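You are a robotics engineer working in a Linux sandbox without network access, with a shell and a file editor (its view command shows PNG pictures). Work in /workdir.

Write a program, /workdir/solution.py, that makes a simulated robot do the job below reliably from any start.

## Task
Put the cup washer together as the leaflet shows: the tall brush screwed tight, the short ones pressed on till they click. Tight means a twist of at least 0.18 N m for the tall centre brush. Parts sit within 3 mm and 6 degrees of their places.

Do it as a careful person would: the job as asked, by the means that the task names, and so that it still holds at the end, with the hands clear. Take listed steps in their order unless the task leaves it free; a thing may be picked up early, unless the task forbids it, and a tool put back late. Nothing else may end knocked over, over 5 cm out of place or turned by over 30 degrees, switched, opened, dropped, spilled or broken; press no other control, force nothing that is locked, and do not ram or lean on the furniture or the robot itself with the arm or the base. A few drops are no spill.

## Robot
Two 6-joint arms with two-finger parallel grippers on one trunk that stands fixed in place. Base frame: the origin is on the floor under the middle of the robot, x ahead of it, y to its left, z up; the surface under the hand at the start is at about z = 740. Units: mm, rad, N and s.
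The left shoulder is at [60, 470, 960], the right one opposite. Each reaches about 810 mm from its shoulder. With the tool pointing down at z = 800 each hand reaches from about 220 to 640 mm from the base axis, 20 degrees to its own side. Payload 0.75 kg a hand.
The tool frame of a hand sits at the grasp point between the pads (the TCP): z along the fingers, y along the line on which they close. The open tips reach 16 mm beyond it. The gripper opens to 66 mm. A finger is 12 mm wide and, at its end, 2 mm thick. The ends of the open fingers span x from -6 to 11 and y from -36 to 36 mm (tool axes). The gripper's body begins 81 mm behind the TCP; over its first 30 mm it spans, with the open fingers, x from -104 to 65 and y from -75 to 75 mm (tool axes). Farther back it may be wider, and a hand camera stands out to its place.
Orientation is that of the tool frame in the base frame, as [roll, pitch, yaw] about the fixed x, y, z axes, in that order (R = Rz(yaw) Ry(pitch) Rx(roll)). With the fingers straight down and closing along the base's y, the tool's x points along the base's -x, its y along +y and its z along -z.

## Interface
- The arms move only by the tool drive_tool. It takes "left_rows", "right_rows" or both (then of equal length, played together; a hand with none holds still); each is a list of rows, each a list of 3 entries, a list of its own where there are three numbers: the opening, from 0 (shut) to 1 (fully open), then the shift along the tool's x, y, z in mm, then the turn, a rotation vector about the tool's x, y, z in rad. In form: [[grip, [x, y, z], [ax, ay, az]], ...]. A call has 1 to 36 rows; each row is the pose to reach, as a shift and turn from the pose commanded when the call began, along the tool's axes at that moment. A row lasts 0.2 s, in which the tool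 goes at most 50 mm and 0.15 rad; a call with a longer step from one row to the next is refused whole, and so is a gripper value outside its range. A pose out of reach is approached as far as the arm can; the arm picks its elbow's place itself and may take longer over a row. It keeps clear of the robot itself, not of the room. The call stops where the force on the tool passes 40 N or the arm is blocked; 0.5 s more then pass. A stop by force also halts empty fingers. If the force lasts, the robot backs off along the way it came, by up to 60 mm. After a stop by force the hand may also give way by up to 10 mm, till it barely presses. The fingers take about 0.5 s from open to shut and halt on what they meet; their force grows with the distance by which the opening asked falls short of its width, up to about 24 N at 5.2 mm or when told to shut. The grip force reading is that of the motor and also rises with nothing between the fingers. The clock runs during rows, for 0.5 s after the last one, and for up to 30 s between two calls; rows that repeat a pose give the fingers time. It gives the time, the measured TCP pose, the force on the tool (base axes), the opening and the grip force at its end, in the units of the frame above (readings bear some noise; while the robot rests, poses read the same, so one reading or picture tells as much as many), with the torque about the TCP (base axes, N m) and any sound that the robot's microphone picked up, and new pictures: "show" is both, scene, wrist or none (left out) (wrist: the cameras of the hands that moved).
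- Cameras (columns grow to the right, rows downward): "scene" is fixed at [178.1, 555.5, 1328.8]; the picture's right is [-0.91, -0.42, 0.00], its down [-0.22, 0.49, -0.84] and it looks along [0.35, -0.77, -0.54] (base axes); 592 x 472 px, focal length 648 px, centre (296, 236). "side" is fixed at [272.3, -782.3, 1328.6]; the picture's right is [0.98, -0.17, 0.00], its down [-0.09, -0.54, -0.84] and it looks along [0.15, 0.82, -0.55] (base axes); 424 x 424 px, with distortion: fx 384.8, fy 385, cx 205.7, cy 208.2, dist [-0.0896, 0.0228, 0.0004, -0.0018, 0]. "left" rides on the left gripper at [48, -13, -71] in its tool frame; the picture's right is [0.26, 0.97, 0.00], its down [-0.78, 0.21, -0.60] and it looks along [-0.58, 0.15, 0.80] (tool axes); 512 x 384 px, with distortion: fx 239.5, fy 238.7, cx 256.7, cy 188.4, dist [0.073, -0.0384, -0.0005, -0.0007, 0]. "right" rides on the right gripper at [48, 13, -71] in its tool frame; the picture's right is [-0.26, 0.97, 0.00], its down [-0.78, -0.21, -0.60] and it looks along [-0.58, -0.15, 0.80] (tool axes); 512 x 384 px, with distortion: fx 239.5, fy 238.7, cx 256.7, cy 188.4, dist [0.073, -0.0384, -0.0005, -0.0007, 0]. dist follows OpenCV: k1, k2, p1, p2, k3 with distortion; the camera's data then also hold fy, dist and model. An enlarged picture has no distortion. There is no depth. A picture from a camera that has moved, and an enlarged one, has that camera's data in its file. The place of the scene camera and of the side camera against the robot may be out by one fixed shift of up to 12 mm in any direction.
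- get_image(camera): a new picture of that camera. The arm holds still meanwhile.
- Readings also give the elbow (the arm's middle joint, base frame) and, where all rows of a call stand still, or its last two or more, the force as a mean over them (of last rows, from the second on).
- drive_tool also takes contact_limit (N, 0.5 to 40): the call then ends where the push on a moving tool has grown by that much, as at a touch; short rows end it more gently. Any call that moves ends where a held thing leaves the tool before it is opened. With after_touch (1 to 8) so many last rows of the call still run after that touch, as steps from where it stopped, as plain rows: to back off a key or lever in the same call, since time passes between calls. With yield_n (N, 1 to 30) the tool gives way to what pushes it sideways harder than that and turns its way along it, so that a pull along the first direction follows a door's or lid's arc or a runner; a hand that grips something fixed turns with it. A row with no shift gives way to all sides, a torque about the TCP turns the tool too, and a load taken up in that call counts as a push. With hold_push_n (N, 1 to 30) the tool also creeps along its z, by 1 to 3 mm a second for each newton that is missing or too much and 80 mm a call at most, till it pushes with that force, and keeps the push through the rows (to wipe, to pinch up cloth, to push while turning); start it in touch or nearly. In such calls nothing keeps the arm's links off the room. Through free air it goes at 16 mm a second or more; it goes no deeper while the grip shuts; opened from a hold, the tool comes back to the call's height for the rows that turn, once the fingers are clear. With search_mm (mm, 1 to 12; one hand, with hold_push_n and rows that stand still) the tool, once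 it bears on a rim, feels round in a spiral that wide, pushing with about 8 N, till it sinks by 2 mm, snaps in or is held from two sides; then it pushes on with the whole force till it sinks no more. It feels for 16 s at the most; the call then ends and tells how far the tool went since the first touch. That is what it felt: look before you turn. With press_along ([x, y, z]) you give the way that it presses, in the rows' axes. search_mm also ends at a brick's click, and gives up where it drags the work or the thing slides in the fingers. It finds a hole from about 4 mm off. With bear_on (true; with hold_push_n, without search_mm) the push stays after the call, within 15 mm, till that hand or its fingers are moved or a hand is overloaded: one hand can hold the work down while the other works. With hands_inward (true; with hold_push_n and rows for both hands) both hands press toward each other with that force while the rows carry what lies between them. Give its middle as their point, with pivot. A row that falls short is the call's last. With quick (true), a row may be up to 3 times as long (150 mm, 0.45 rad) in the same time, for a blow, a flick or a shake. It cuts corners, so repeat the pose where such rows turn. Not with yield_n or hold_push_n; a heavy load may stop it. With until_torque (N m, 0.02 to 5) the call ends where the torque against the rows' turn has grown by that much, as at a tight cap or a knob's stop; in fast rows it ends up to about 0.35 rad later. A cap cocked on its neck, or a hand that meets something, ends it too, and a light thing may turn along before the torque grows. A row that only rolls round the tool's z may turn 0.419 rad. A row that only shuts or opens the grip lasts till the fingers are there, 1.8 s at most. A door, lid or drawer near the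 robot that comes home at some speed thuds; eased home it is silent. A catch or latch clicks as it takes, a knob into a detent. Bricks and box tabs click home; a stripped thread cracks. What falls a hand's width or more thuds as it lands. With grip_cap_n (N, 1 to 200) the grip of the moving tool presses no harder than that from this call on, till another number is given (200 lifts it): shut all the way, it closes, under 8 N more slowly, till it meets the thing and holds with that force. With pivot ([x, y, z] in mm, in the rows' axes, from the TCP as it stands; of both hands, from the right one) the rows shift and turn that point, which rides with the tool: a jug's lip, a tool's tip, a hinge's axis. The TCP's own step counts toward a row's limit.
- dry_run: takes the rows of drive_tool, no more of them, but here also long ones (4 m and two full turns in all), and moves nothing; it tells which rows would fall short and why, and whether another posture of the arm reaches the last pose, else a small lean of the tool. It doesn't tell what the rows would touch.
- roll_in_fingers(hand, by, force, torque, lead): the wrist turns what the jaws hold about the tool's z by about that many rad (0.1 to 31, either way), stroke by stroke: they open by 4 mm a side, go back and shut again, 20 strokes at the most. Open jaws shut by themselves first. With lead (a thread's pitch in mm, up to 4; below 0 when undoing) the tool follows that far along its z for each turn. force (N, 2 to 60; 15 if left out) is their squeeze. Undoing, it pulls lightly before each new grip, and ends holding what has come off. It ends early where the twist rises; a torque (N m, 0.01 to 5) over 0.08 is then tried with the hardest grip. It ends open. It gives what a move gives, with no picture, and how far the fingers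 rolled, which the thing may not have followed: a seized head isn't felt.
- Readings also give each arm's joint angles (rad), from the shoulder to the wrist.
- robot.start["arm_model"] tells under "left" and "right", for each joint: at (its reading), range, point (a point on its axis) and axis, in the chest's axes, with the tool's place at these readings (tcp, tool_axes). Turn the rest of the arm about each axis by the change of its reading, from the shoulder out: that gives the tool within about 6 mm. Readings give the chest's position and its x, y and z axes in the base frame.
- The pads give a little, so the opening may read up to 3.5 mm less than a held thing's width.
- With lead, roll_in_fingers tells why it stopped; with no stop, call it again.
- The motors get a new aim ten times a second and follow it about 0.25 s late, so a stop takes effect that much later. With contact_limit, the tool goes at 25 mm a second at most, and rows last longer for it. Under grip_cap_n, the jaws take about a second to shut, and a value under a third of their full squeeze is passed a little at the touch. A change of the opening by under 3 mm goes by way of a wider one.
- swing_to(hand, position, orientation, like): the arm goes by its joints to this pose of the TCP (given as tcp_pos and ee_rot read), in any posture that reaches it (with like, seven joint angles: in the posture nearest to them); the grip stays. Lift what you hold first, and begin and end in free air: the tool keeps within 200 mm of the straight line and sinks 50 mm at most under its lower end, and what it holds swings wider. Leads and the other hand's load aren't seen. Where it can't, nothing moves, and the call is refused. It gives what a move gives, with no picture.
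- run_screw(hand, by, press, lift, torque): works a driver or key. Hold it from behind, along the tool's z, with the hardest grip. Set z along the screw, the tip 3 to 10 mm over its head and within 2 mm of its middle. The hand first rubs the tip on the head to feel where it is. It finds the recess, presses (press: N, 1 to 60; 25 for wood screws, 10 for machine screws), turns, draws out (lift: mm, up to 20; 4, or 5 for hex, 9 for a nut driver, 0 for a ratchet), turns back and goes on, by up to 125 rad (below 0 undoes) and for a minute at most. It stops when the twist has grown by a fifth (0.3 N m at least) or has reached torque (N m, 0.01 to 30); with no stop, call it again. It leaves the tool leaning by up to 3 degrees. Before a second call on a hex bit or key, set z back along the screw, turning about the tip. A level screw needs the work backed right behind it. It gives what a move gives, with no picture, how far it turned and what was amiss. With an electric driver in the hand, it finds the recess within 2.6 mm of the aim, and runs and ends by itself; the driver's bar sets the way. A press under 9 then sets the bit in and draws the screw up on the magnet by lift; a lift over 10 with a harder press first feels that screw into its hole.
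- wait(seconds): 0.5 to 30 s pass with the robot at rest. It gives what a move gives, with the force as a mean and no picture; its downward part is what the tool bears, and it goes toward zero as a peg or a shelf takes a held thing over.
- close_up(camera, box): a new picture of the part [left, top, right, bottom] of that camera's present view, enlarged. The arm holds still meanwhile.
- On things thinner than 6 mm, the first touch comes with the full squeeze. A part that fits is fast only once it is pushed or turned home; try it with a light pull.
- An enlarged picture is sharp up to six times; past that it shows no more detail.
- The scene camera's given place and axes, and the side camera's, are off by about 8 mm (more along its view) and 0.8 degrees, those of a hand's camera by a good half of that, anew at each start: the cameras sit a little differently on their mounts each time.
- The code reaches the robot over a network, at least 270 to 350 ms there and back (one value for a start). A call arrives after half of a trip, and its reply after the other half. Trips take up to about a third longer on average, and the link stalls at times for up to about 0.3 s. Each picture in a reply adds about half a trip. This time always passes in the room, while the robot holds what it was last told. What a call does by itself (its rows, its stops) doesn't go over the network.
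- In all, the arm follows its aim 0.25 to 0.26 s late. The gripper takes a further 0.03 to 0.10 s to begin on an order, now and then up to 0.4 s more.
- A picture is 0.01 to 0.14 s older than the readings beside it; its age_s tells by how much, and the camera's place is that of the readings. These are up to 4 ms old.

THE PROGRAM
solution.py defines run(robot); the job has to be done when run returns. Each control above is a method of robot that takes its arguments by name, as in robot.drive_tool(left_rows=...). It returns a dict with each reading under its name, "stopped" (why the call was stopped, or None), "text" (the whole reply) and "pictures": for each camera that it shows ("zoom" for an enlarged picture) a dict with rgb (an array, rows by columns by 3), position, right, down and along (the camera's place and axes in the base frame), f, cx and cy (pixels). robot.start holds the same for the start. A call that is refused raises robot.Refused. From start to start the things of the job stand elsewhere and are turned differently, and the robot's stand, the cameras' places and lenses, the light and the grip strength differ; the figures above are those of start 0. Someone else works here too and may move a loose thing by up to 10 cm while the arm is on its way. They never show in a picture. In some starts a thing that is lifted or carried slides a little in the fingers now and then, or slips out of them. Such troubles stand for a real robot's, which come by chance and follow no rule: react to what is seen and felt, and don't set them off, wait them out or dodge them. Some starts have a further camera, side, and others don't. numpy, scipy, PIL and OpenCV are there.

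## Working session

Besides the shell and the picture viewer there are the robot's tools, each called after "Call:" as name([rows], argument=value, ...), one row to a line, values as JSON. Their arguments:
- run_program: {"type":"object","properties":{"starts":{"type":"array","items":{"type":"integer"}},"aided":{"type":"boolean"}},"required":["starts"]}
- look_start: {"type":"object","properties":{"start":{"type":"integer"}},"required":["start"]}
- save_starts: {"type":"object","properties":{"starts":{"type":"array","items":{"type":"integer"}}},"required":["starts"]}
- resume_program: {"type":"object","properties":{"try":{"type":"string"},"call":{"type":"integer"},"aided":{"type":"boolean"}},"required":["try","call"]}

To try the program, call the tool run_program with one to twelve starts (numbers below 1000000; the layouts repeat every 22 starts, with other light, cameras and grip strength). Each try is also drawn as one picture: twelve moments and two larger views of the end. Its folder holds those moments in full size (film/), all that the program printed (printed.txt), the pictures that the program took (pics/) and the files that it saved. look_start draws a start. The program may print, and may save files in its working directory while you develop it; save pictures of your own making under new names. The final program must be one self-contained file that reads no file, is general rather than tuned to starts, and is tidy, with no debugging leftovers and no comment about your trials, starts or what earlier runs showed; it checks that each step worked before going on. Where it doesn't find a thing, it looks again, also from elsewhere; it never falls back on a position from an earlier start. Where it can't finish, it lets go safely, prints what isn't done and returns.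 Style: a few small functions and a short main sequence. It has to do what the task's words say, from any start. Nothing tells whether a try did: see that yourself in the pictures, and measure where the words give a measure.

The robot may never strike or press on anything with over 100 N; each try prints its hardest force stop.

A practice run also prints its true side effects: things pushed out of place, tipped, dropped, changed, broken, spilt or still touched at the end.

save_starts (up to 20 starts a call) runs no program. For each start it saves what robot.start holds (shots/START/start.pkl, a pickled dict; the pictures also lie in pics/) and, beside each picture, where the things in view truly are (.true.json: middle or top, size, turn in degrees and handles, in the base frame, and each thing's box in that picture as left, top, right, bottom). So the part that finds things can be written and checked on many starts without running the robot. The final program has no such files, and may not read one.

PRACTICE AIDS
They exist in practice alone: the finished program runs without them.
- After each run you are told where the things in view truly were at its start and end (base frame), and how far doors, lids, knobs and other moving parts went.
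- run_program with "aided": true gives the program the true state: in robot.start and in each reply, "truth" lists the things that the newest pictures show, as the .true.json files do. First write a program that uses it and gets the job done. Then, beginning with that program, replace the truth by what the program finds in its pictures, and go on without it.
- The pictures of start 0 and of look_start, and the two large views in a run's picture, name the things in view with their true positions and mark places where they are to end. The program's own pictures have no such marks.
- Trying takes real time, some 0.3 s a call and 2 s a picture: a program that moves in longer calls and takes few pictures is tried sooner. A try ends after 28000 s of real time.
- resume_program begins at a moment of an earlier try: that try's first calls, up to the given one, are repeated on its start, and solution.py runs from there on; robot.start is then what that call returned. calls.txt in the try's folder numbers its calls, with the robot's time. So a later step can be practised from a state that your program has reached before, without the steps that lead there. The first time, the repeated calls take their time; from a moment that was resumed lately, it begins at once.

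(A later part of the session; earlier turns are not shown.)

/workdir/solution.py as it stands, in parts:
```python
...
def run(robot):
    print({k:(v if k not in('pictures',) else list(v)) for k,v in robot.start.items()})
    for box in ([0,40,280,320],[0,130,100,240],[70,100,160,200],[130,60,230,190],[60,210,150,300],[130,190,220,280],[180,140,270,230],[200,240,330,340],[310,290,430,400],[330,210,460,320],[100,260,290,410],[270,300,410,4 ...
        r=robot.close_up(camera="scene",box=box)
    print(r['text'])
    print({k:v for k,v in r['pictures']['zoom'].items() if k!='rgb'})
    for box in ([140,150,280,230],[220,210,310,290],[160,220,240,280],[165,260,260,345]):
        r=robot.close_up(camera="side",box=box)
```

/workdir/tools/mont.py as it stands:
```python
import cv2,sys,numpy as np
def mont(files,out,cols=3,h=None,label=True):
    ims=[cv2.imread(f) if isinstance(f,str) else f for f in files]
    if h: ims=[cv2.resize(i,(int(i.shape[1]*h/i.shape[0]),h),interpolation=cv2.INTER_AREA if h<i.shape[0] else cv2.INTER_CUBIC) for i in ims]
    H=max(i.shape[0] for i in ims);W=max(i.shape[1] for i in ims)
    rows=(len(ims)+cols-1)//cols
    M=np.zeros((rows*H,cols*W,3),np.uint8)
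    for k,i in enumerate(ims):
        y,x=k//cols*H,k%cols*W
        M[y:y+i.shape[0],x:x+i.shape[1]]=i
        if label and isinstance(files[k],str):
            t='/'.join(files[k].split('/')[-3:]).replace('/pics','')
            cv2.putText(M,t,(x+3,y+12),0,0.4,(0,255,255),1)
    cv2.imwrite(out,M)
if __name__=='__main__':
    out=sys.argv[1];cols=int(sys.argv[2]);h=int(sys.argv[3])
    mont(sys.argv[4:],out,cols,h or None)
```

View /workdir/tmp/a.png

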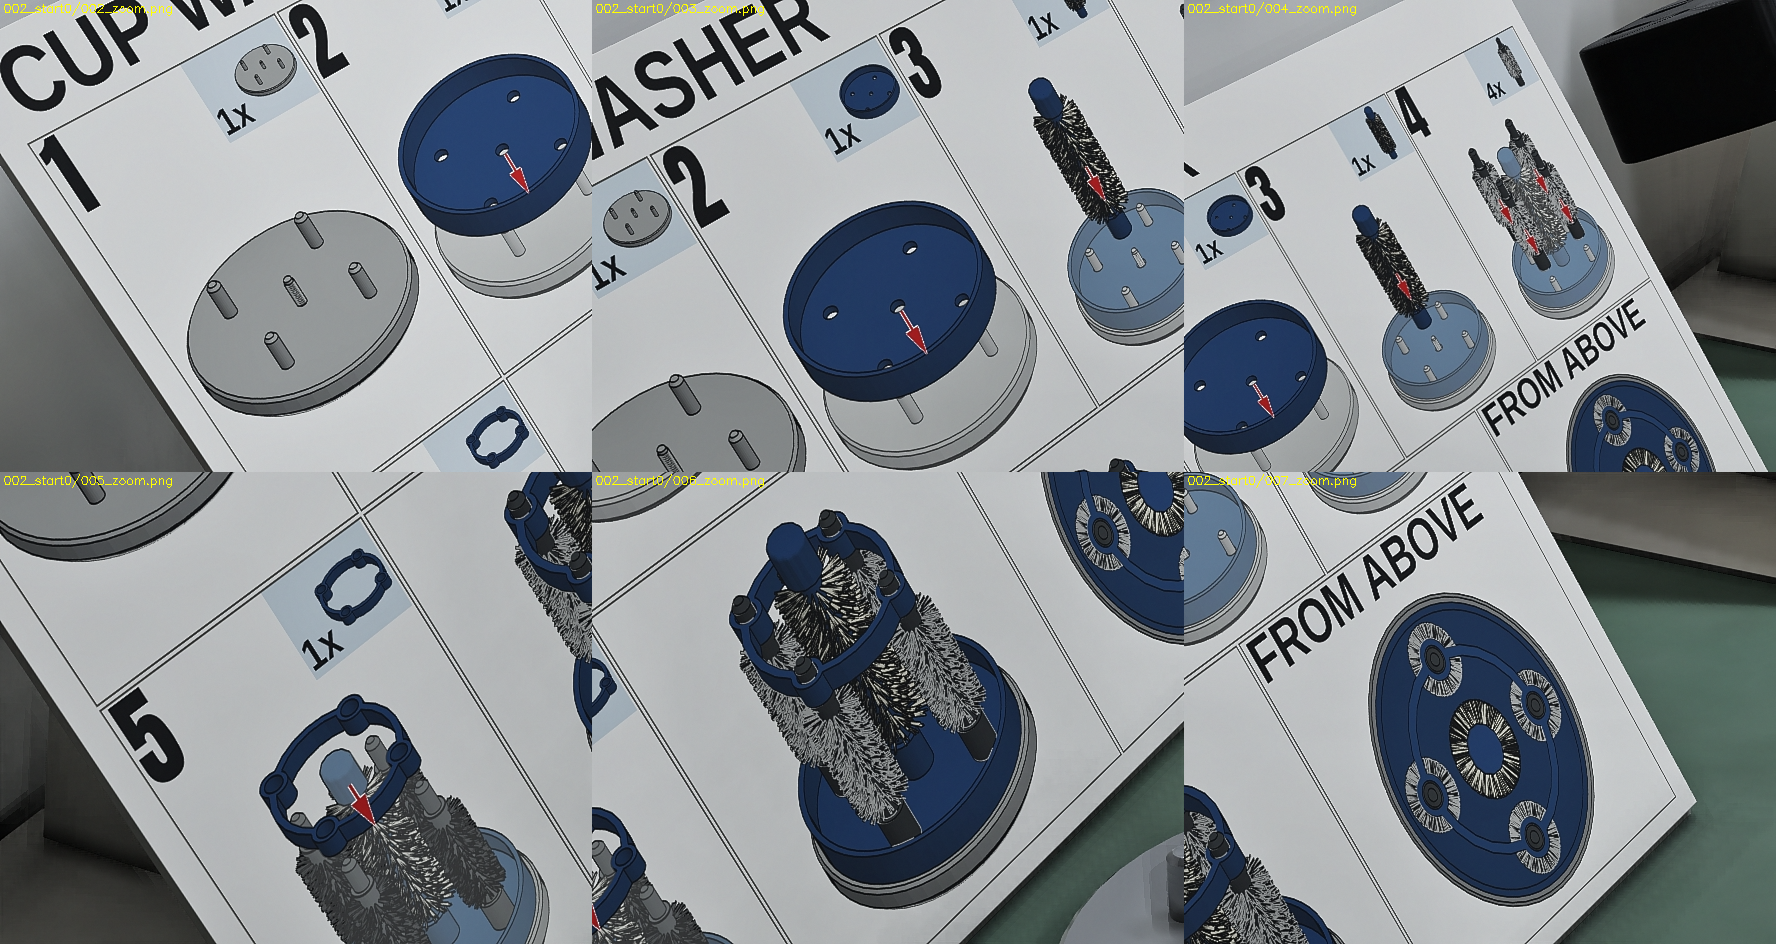

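View /workdir/tmp/b.png

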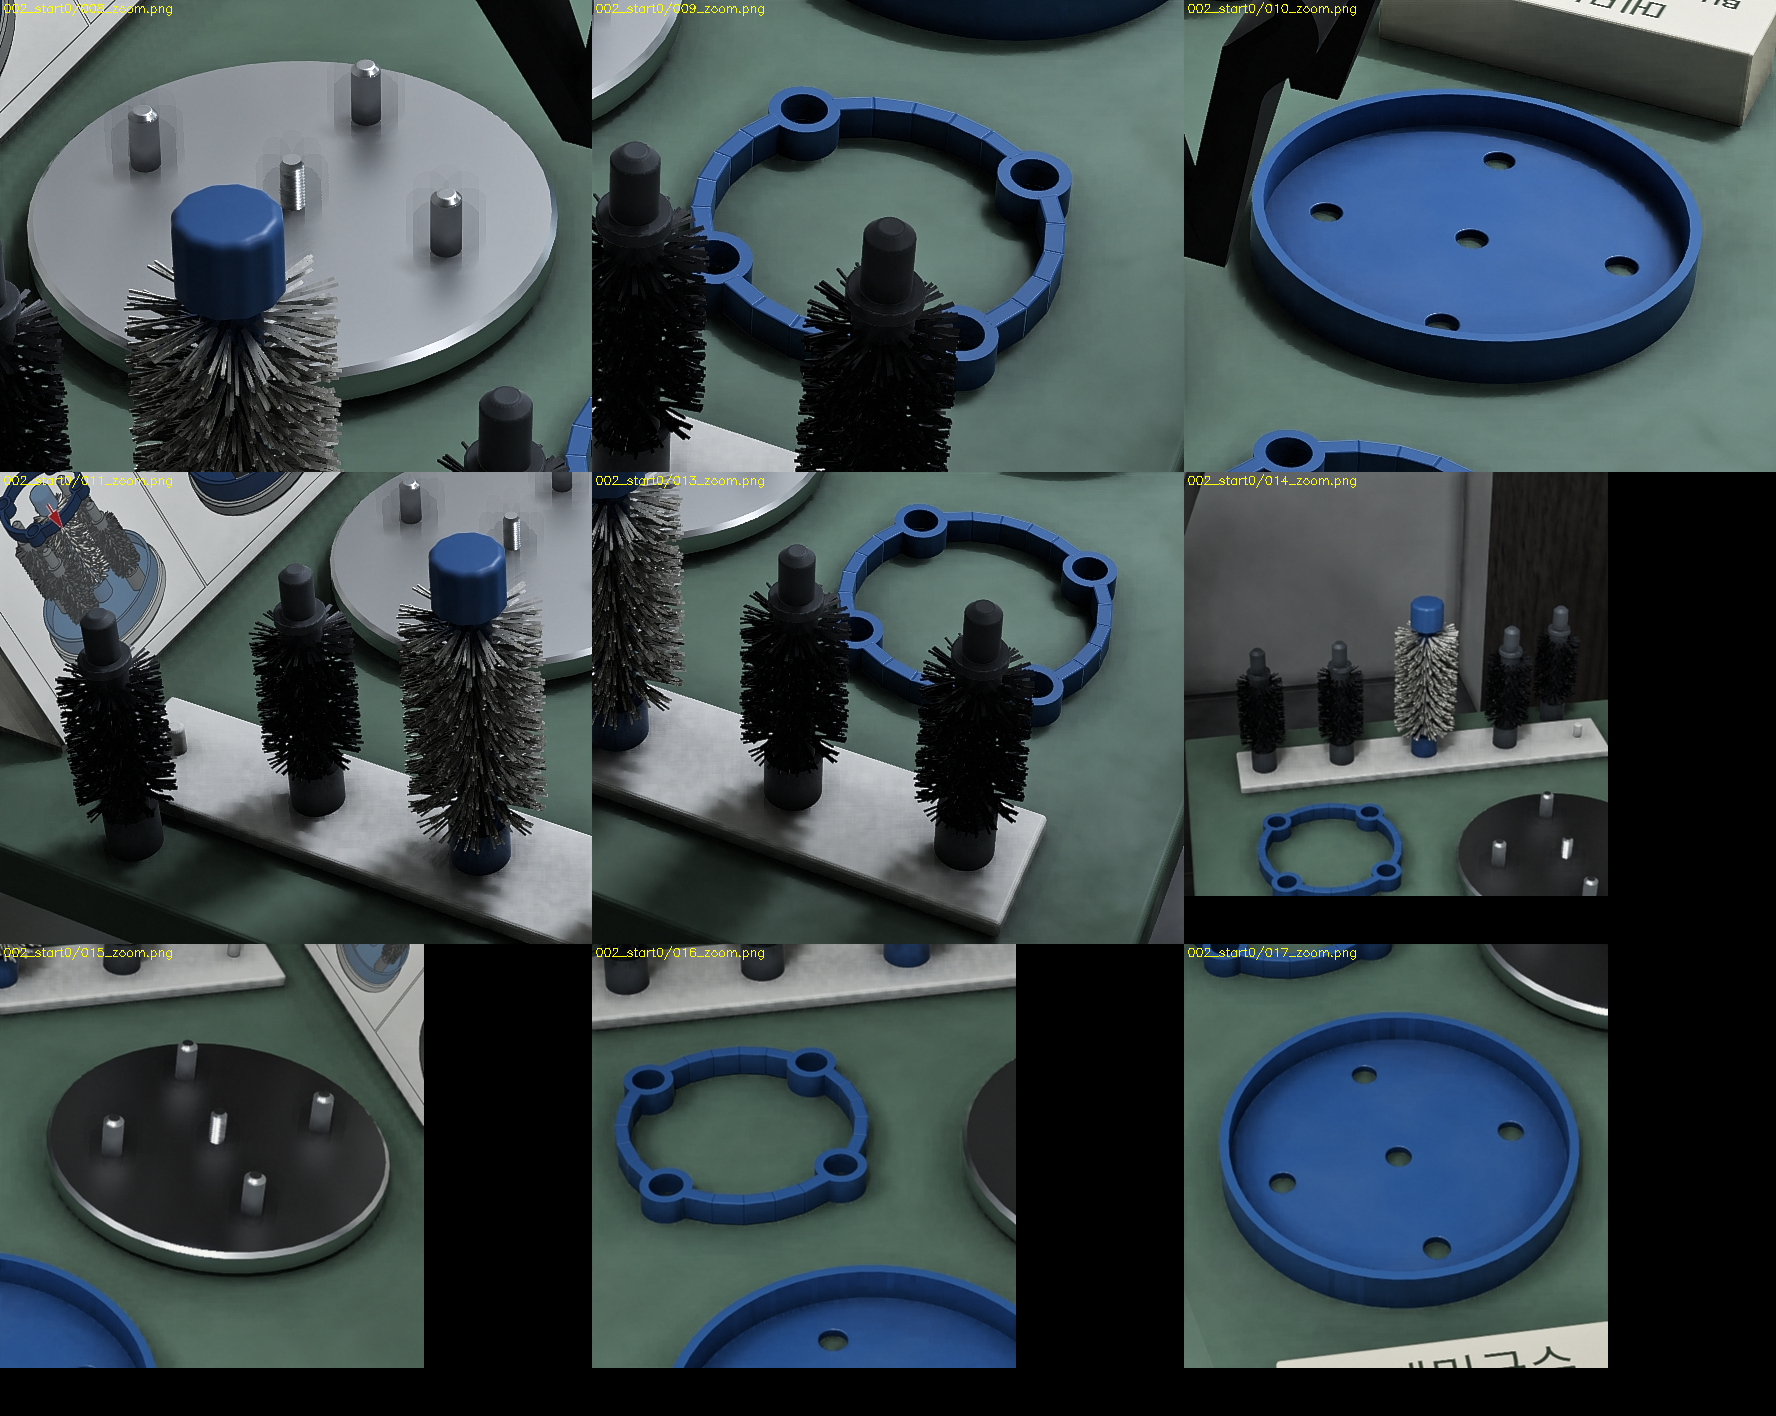

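```bash
cd /workdir; python tools/mont.py tmp/a.png 4 380 $(for i in $(seq 0 11); do echo shots/$i/pics/000_scene.png; done); python tools/mont.py tmp/b.png 4 380 $(for i in $(seq 12 19); do echo shots/$i/pics/000_scene.png; done)
cat > tools/truth.py <<'EOF'
import json,glob,pickle
def truth(i):
    T=[]
    for f in sorted(glob.glob(f'/workdir/shots/{i}/pics/*.true.json')):
        for t in json.load(open(f))['things']:
            t={k:v for k,v in t.items() if k!='box'}
            if t not in T: T.append(t)
    return T
def start(i): return pickle.load(open(f'/workdir/shots/{i}/start.pkl','rb'))
EOF
python - <<'EOF'
import sys; sys.path.insert(0,'tools')
from truth import *
for i in range(20):
    s=start(i)
    print(i,list(s['pictures']),s['pictures']['scene']['position'],s['pictures']['scene']['f'],s['pictures']['scene']['rgb'].shape[:2],s['chest position'],s['pictures'].get('side',{}).get('position'))
    print('   ',' '.join(f"{t['name'].split()[-1] if 'brush' not in t['name'].split()[-1] else t['name'][0]}{[int(c) for c in t['centre']]}/{int(t['yaw'])}".replace(' ','')+(f"T{t['tilt']}" if t['tilt'] else '') for t in sorted(truth(i),key=lambda t:t['name'])))
from collections import defaultdict
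d=defaultdict(set)
for i in range(20):
    for t in truth(i): d[t['name']].add(tuple(t['size']))
print(dict(d))
EOF
```

```text
0 ['scene', 'right', 'left', 'side'] [ 178.1  555.5 1328.8] 648.4 (472, 592) [0.0, 0.0, 959.9] [ 272.3 -782.3 1328.6]
    rack[460,60,750]/-90 foot[535,-115,759]/-90 box[385,-400,757]/-2 s[318,60,806]/90 s[386,60,806]/90 s[534,60,806]/90 s[592,105,798]/3 pan[382,-254,749]/-83 t[460,60,821]/90 ring[358,-65,746]/-45
1 ['scene', 'right', 'left', 'side'] [-151.4 1238.9 1786.7] 648.4 (472, 592) [0.1, -0.1, 960.0] [ 345.9  716.8 1369.9]
    pack[365,-345,772]/-84 rack[449,235,750]/-89 foot[535,35,759]/-90 box[385,-250,757]/-2 s[307,233,806]/91 s[375,234,806]/91 s[523,236,806]/91 s[591,237,806]/91 pan[380,-84,749]/-85 t[449,235,821]/91 ring[358,85,746]/-45
2 ['scene', 'right', 'left', 'side'] [-191.9  550.6 1324.2] 648.4 (472, 592) [0.1, 0.1, 960.1] [-166.  1310.2 1689.6]
    rack[410,160,750]/-90 foot[485,-15,759]/-90 box[335,-300,757]/-2 s[223,168,798]/101 s[335,205,798]/-97 s[504,200,798]/-123 s[559,113,798]/-93 pan[337,-162,749]/-87 t[410,160,821]/90 ring[308,35,746]/-45
3 ['scene', 'right', 'left', 'side'] [-131.1  898.  2003.2] 648.4 (472, 592) [-0.0, 0.1, 960.3] [ 189.6 -627.8 1470.2]
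    rack[460,60,750]/-90 foot[535,-115,759]/-90 box[385,-400,757]/-2 s[288,106,798]/-157 s[386,60,806]/90 s[537,40,806]/-122 s[592,105,798]/-23 pan[363,-245,749]/-79 t[460,60,821]/90 ring[358,-65,746]/-45
4 ['scene', 'right', 'left', 'side'] [ 292.7 -666.9 1355.8] 590.5 (472, 592) [-0.1, 0.1, 960.1] [  88.6  896.7 1548.8]
    pack[365,-395,772]/-84 rack[460,160,750]/-90 foot[535,-15,759]/-90 leaflet[745,-21,873]/-89 jar[500,-390,770]/-90 tub[535,-300,760]/-90 box[385,-300,757]/-2 s[318,160,806]/90 s[381,201,798]/-119 s[520,210,798]/176 s[543,136,806]/85 pan[402,-168,749]/-83 t[460,160,821]/90 ring[358,35,746]/-45
5 ['scene', 'right', 'left', 'side'] [ 224.2  733.8 1316. ] 514.8 (472, 592) [-0.1, -0.0, 960.0] [ 174.6 -656.6 1316.4]
    pack[365,-345,772]/-84 rack[460,210,750]/-90 foot[535,35,759]/-90 leaflet[745,15,873]/-90 jar[500,-340,770]/-90 tub[535,-250,760]/-90 box[385,-250,757]/-2 s[278,232,798]/132 s[386,210,806]/90 s[529,185,806]/-66 s[609,184,806]/65 pan[363,-96,749]/-77 t[460,210,821]/90 ring[358,85,746]/-45
6 ['scene', 'right', 'left', 'side'] [ 130.3  727.1 1708.7] 648.4 (472, 592) [-0.1, 0.0, 960.0] [ 285.4 -690.3 1399.9]
    pack[365,-445,772]/-84 rack[460,110,750]/-90 foot[540,-74,759]/-93 jar[500,-440,770]/-90 tub[535,-350,760]/-90 box[385,-350,757]/-2 s[318,110,806]/90 s[383,153,798]/172 s[534,110,806]/90 s[602,110,806]/90 pan[401,-213,749]/-80 t[460,110,821]/90 ring[358,-15,746]/-45
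7 ['scene', 'right', 'left', 'side'] [-165.7  377.4 1377.4] 648.4 (472, 592) [0.1, -0.2, 959.9] [ 132.9 -571.9 1518.3]
    rack[410,110,750]/-90 foot[485,-65,759]/-90 box[335,-350,757]/-2 s[276,136,806]/27 s[336,110,806]/90 s[484,127,806]/-21 s[573,26,760]/-165T90 pan[326,-200,749]/-70 t[410,110,821]/90 ring[308,-15,746]/-45
8 ['scene', 'right', 'left', 'side'] [  52.8 -697.9 1328.8] 531.9 (472, 592) [-0.1, -0.0, 960.0] [ -597.7 -2157.4  2261. ]
    pack[365,-445,772]/-84 rack[460,110,750]/-90 foot[541,-41,759]/-94 jar[500,-440,770]/-90 tub[535,-350,760]/-90 box[385,-350,757]/-2 s[279,130,798]/-131 s[386,110,806]/90 s[534,110,806]/90 s[600,153,798]/79 pan[366,-202,749]/-75 t[460,110,821]/90 ring[358,-15,746]/-45
9 ['scene', 'right', 'left', 'side'] [ 176.9 -703.8 1378.7] 648.4 (472, 592) [-0.0, 0.1, 960.0] [ 606.3  675.7 1377.4]
    pack[365,-395,772]/-84 rack[460,160,750]/-90 foot[526,-33,759]/-92 box[385,-300,757]/-2 s[292,200,798]/-67 s[401,180,806]/-41 s[515,94,798]/173 s[713,179,798]/48 pan[375,-140,749]/-78 t[499,172,821]/94 ring[348,40,746]/-1
10 ['scene', 'right', 'left', 'side'] [  -64.3 -1023.7  1472.4] 648.4 (472, 592) [-0.0, -0.1, 960.0] [-107.9 1161.1 1664.5]
    pack[365,-495,772]/-84 rack[460,60,750]/-90 foot[535,-115,759]/-90 tub[535,-400,760]/-90 box[385,-400,757]/-2 s[318,60,806]/90 s[386,60,806]/90 s[531,104,798]/-60 s[526,7,798]/-16 pan[330,-273,749]/-1 t[460,60,821]/90 ring[358,-65,746]/-45
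11 ['scene', 'right', 'left', 'side'] [ 268.  -648.8 1524.3] 562.7 (472, 592) [0.1, 0.0, 959.6] [ 419.2  406.  1547.9]
    pack[365,-495,772]/-84 rack[460,60,750]/-90 foot[535,-115,759]/-90 box[385,-400,757]/-2 s[293,105,798]/158 s[386,60,806]/90 s[544,-21,772]/36T69 s[613,74,806]/75 pan[383,-250,749]/-77 t[460,60,821]/90 ring[358,-65,746]/-45
12 ['scene', 'right', 'left', 'side'] [ 554.9  523.3 1481.9] 541.2 (472, 592) [-0.1, 0.0, 960.0] [ 106.   124.5 1660.6]
    pack[365,-395,772]/-84 rack[460,160,750]/-90 foot[535,-15,759]/-90 leaflet[741,-25,873]/-91 jar[500,-390,770]/-90 tub[535,-300,760]/-90 box[385,-300,757]/-2 s[318,160,806]/90 s[386,160,806]/90 s[534,160,806]/90 s[602,160,806]/90 pan[368,-139,749]/-81 t[460,160,821]/90 ring[358,35,746]/-45
13 ['scene', 'right', 'left', 'side'] [ -31.9  874.8 1520.7] 648.4 (472, 592) [-0.2, -0.0, 959.9] [ 531.4  431.7 1524.3]
    pack[315,-445,772]/-84 rack[398,127,750]/-91 foot[472,-93,759]/-80 leaflet[690,-113,873]/-90 jar[450,-440,770]/-90 tub[485,-350,760]/-90 box[335,-350,757]/-2 s[275,152,806]/-57 s[324,128,806]/89 s[542,60,798]/130 s[540,125,806]/89 pan[325,-190,749]/-78 t[398,127,821]/89 ring[273,14,746]/-91
14 ['scene', 'right', 'left', 'side'] [ 250.   690.6 1370. ] 551.7 (472, 592) [-0.1, -0.1, 959.9] [ 202.9 -624.9 1322.4]
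    pack[365,-345,772]/-84 rack[460,210,750]/-90 foot[540,49,759]/-87 leaflet[745,15,873]/-90 jar[500,-340,770]/-90 tub[535,-250,760]/-90 box[385,-250,757]/-2 s[318,210,806]/90 s[387,257,798]/-88 s[535,233,806]/117 s[602,210,806]/90 pan[381,-98,749]/-80 t[460,210,821]/90 ring[358,85,746]/-45
15 ['scene', 'right', 'left', 'side'] [  54.1 -699.3 1339.1] 532.6 (472, 592) [-0.0, -0.1, 959.9] [ -377.4 -1682.   1979.9]
    rack[460,110,750]/-90 foot[545,-80,759]/-89 box[385,-350,757]/-2 s[276,142,798]/-21 s[386,110,806]/90 s[534,110,806]/90 s[602,110,806]/90 pan[374,-201,749]/-84 t[460,110,821]/90 ring[358,-15,746]/-45
16 ['scene', 'right', 'left', 'side'] [  14.6  966.9 1479.7] 648.4 (472, 592) [-0.1, 0.3, 960.1] [-110.7 -913.4 1480.2]
    pack[365,-395,772]/-84 rack[460,160,750]/-90 foot[547,26,759]/-90 box[385,-300,757]/-2 s[288,209,798]/91 s[386,203,798]/124 s[534,160,806]/90 s[605,200,798]/27 pan[446,-162,749]/-77 t[460,160,821]/90 ring[358,35,746]/-45
17 ['scene', 'right', 'left', 'side'] [ 229.5 -596.7 1378.8] 567.6 (472, 592) [0.1, -0.1, 960.2] [ 231.7  668.7 1377.8]
    pack[365,-345,772]/-84 rack[460,210,750]/-90 foot[535,35,759]/-90 leaflet[745,15,873]/-90 jar[500,-340,770]/-90 tub[535,-250,760]/-90 box[385,-250,757]/-2 s[318,210,806]/90 s[386,210,806]/90 s[538,167,798]/0 s[598,189,806]/-95 pan[384,-90,749]/-86 t[460,210,821]/90 ring[358,85,746]/-45
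18 ['scene', 'right', 'left', 'side'] [ 704.6 -526.8 1385.4] 541.7 (472, 592) [-0.3, -0.2, 960.1] [   -6.6 -1192.4  1759.5]
    pack[415,-345,772]/-84 rack[510,210,750]/-90 foot[585,35,759]/-90 jar[550,-340,770]/-90 tub[585,-250,760]/-90 box[435,-250,757]/-2 s[343,257,798]/43 s[436,210,806]/90 s[576,236,806]/175 s[664,225,806]/89 pan[425,-90,749]/-78 t[510,210,821]/90 ring[408,85,746]/-45
19 ['scene', 'right', 'left', 'side'] [ 403.1 -957.8 1576.6] 648.4 (472, 592) [0.1, -0.0, 959.9] [ -209.  -1605.   2088.3]
    pack[365,-395,772]/-84 rack[460,160,750]/-90 foot[535,-15,759]/-90 box[385,-300,757]/-2 s[302,168,806]/-36 s[386,160,806]/90 s[534,160,806]/90 s[595,185,806]/53 pan[383,-149,749]/-74 t[460,160,821]/90 ring[358,35,746]/-45
{'cup washer foot': {(170.0, 170.0, 37.0)}, 'splash pan': {(160.0, 160.0, 18.0)}, 'tie ring': {(131.0, 130.0, 12.0)}, 'tall centre brush': {(53.0, 52.0, 147.0)}, 'short side brush': {(39.0, 38.0, 116.0)}, 'brush rack': {(56.0, 330.0, 21.0)}, 'noodle box': {(150.0, 48.0, 34.0)}, 'broth pack': {(56.0, 40.0, 64.0)}, 'mustard tub': {(46.0, 46.0, 40.0)}, 'kimchi jar': {(54.0, 54.0, 60.0)}, 'cup washer leaflet': {(420.0, 193.0, 265.0)}}
```

View /workdir/tmp/a.png

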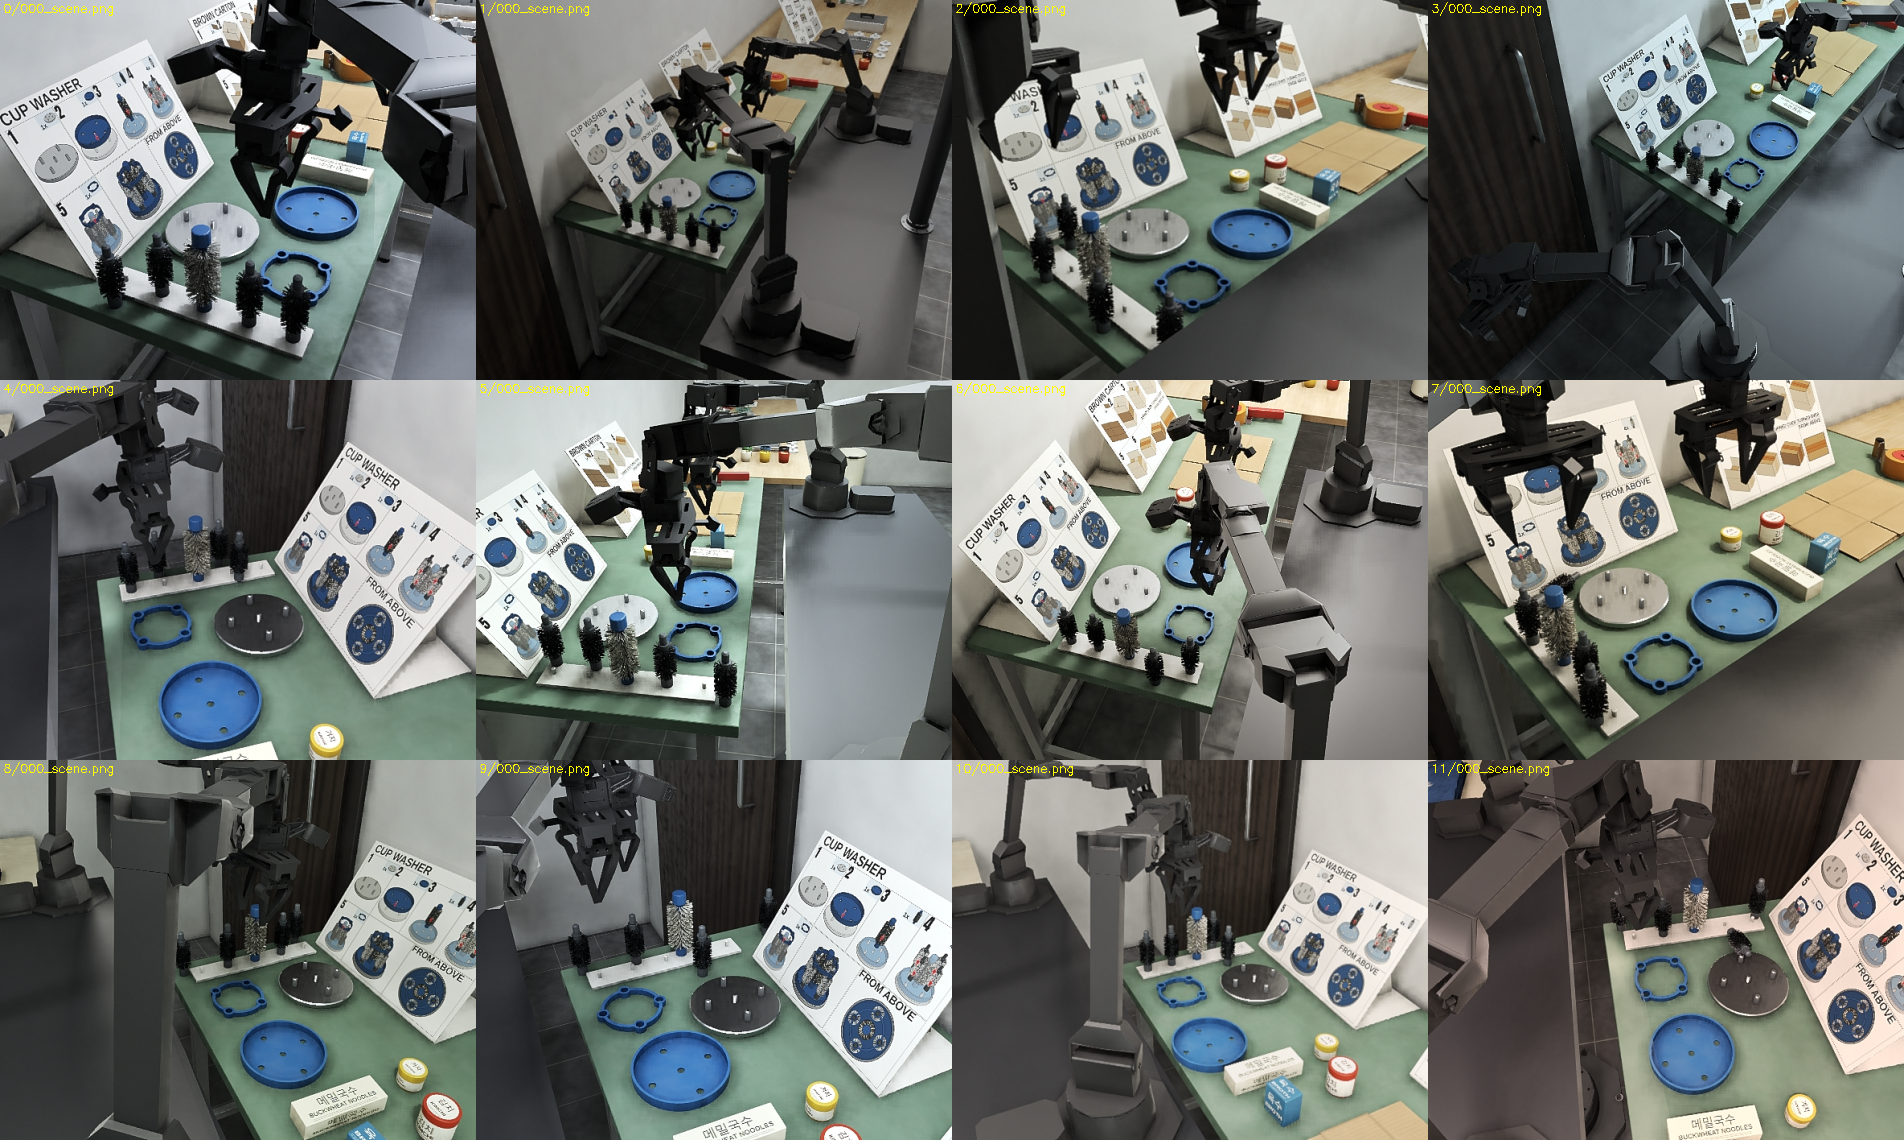

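View /workdir/tmp/b.png

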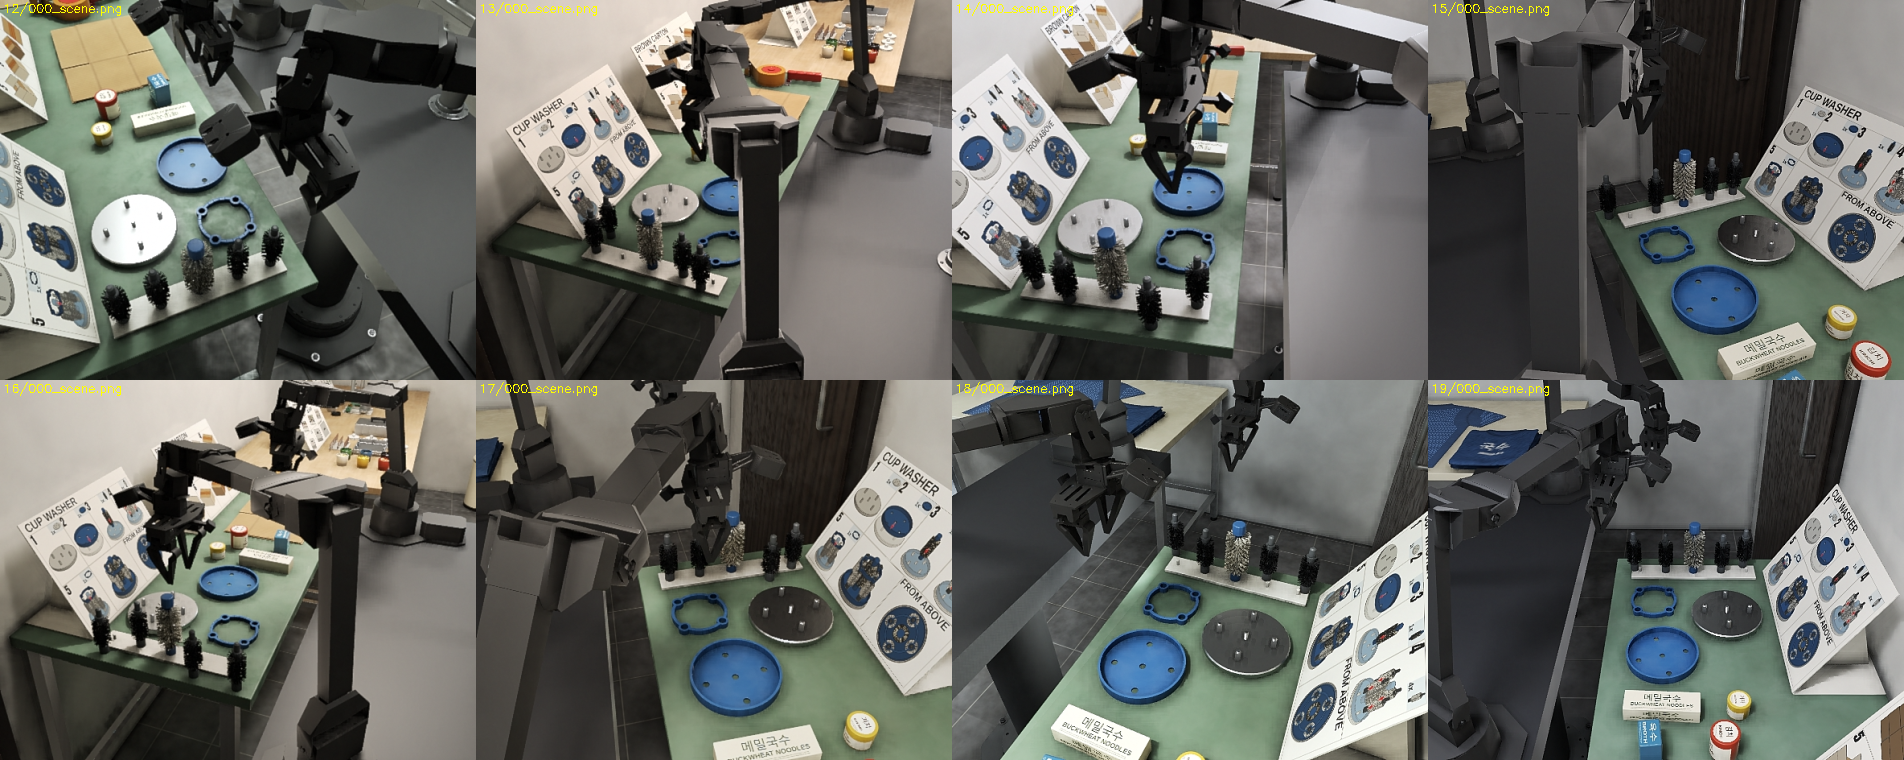

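```bash
cd /workdir; python - <<'EOF'
import sys; sys.path.insert(0,'tools')
from truth import *
for i in range(20):
    s=start(i)
    p=s['pictures']
    print(i,s['left_tcp_pos'],s['left_ee_rot'],s['right_tcp_pos'],s['right_ee_rot'],[(p[h]['f'],p[h]['cx'],p[h]['cy'],p[h]['rgb'].shape[:2],p[h].get('dist',[0])[:2],p[h].get('model')) for h in ('left',)],p['side'].get('model'))
import numpy as np
from scipy.spatial.transform import Rotation as Ro
for i in range(0,20,3):
    s=start(i)
    for h in ('left','right'):
        p=s['pictures'][h];R=Ro.from_euler('xyz',s[h+'_ee_rot']).as_matrix()
        print(i,h,np.round(R.T@(p['position']-s[h+'_tcp_pos']),1),np.round(R.T@p['right'],3),np.round(R.T@p['along'],3),p['f'])
EOF
python tools/mont.py tmp/a.png 4 330 $(for i in 1 2 3 5 7 9 11 18; do echo shots/$i/pics/000_left.png shots/$i/pics/000_right.png; done)
```

```text
0 [327.0, 135.9, 1041.1] [3.131, -0.009, 3.14] [263.4, -121.2, 1074.3] [-3.133, -0.007, -3.14] [(239.5, 256.7, 188.4, (384, 512), array([ 0.073 , -0.0384]), 'radial')] radial
1 [351.7, 227.6, 1074.7] [3.133, -0.007, -3.141] [288.0, -31.8, 1069.1] [-3.127, -0.007, -3.14] [(239.5, 256.7, 188.4, (384, 512), array([ 0.073 , -0.0384]), 'radial')] radial
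2 [353.9, 271.9, 1069.0] [3.135, -0.01, 3.14] [287.1, -43.1, 1072.6] [-3.13, -0.006, 3.141] [(239.5, 256.7, 188.4, (384, 512), array([ 0.073 , -0.0384]), 'radial')] radial
3 [421.6, 763.9, 982.2] [-3.128, -0.017, -3.138] [314.7, -162.2, 1083.6] [-3.133, -0.006, -3.138] [(239.5, 256.7, 188.4, (384, 512), array([ 0.073 , -0.0384]), 'radial')] radial
4 [364.9, 204.3, 994.1] [3.134, -0.007, -3.141] [347.9, -64.3, 990.1] [-3.129, -0.009, -3.14] [(239.5, 256.7, 188.4, (384, 512), array([ 0.073 , -0.0384]), 'radial')] radial
5 [351.5, 226.5, 984.8] [3.136, -0.007, 3.14] [349.7, -53.1, 998.5] [-3.133, -0.009, -3.138] [(239.5, 256.7, 188.4, (384, 512), array([ 0.073 , -0.0384]), 'radial')] radial
6 [268.9, 108.1, 1060.9] [3.133, -0.007, 3.142] [319.9, -151.6, 1066.5] [-3.133, -0.005, -3.14] [(239.5, 256.7, 188.4, (384, 512), array([ 0.073 , -0.0384]), 'radial')] radial
7 [317.9, 156.4, 1066.6] [3.133, -0.007, 3.14] [273.3, -96.4, 1063.0] [-3.131, -0.007, -3.14] [(239.5, 256.7, 188.4, (384, 512), array([ 0.073 , -0.0384]), 'radial')] radial
8 [378.3, 178.0, 1007.4] [3.134, -0.007, -3.141] [329.2, -130.5, 1023.1] [-3.131, -0.005, -3.14] [(239.5, 256.7, 188.4, (384, 512), array([ 0.073 , -0.0384]), 'radial')] radial
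9 [397.7, 214.7, 975.3] [3.135, -0.009, 3.141] [283.7, -59.9, 1065.1] [-3.129, -0.005, -3.14] [(239.5, 256.7, 188.4, (384, 512), array([ 0.073 , -0.0384]), 'radial')] radial
10 [336.6, 109.8, 1030.1] [3.131, -0.009, 3.14] [328.8, -130.6, 1020.4] [-3.133, -0.007, -3.14] [(239.5, 256.7, 188.4, (384, 512), array([ 0.073 , -0.0384]), 'radial')] radial
11 [273.4, 98.3, 1073.6] [3.129, -0.005, 3.141] [300.2, -188.0, 1082.9] [-3.135, -0.007, -3.142] [(239.5, 256.7, 188.4, (384, 512), array([ 0.073 , -0.0384]), 'radial')] radial
12 [342.9, 239.3, 1071.4] [3.135, -0.01, -3.142] [342.0, -89.9, 1031.2] [-3.133, -0.009, 3.141] [(239.5, 256.7, 188.4, (384, 512), array([ 0.073 , -0.0384]), 'radial')] radial
13 [272.4, 100.4, 1060.2] [3.129, -0.005, 3.139] [375.7, -183.8, 1004.1] [-3.133, -0.009, -3.14] [(239.5, 256.7, 188.4, (384, 512), array([ 0.073 , -0.0384]), 'radial')] radial
14 [338.6, 246.2, 1053.7] [3.134, -0.005, 3.14] [352.7, -33.8, 1009.6] [-3.127, -0.007, -3.14] [(239.5, 256.7, 188.4, (384, 512), array([ 0.073 , -0.0384]), 'radial')] radial
15 [312.3, 167.0, 1064.9] [3.133, -0.007, 3.14] [279.6, -78.3, 1072.7] [-3.129, -0.005, -3.14] [(239.5, 256.7, 188.4, (384, 512), array([ 0.073 , -0.0384]), 'radial')] radial
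16 [375.7, 256.3, 1030.0] [3.135, -0.01, 3.141] [278.0, -81.0, 1076.9] [-3.131, -0.009, -3.14] [(239.5, 256.7, 188.4, (384, 512), array([ 0.073 , -0.0384]), 'radial')] radial
17 [339.7, 244.9, 1073.8] [3.135, -0.009, 3.142] [352.1, -30.5, 990.2] [-3.13, -0.009, -3.138] [(239.5, 256.7, 188.4, (384, 512), array([ 0.073 , -0.0384]), 'radial')] radial
18 [464.3, 324.5, 982.6] [3.136, -0.014, 3.14] [348.8, -58.8, 992.0] [-3.129, -0.007, -3.14] [(239.5, 256.7, 188.4, (384, 512), array([ 0.073 , -0.0384]), 'radial')] radial
19 [351.3, 227.0, 997.0] [3.134, -0.007, 3.14] [273.1, -98.9, 1072.2] [-3.129, -0.004, -3.14] [(239.5, 256.7, 188.4, (384, 512), array([ 0.073 , -0.0384]), 'radial')] radial
0 left [ 48.  -13.3 -70.9] [ 0.258  0.966 -0.001] [-0.576  0.155  0.802] 239.5
0 right [ 47.8  12.4 -70. ] [-0.254  0.967  0.001] [-0.576 -0.152  0.803] 239.5
3 left [ 47.5 -12.5 -70.8] [0.256 0.967 0.   ] [-0.575  0.152  0.804] 239.5
3 right [ 48.5  13.4 -70.1] [-0.257  0.966  0.001] [-0.576 -0.154  0.803] 239.5
6 left [ 47.9 -13.6 -71.1] [ 0.255  0.967 -0.   ] [-0.577  0.152  0.802] 239.5
6 right [ 47.6  12.5 -69.9] [-0.256  0.967  0.002] [-0.576 -0.154  0.802] 239.5
9 left [ 48.4 -12.  -71.1] [ 0.257  0.966 -0.   ] [-0.576  0.153  0.803] 239.5
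9 right [ 48.3  12.6 -70. ] [-0.255  0.967 -0.   ] [-0.576 -0.151  0.804] 239.5
12 left [ 47.6 -12.1 -70.8] [ 0.255  0.967 -0.   ] [-0.576  0.152  0.803] 239.5
12 right [ 48.4  13.2 -70. ] [-0.255  0.967  0.001] [-0.577 -0.153  0.802] 239.5
15 left [ 47.8 -12.2 -71. ] [0.257 0.967 0.002] [-0.578  0.152  0.802] 239.5
15 right [ 48.1  12.8 -70.1] [-0.256  0.967  0.001] [-0.577 -0.153  0.802] 239.5
18 left [ 47.4 -12.3 -70.7] [0.257 0.967 0.001] [-0.579  0.153  0.801] 239.5
18 right [ 47.8  13.3 -69.7] [-0.256  0.967 -0.002] [-0.578 -0.152  0.802] 239.5
```

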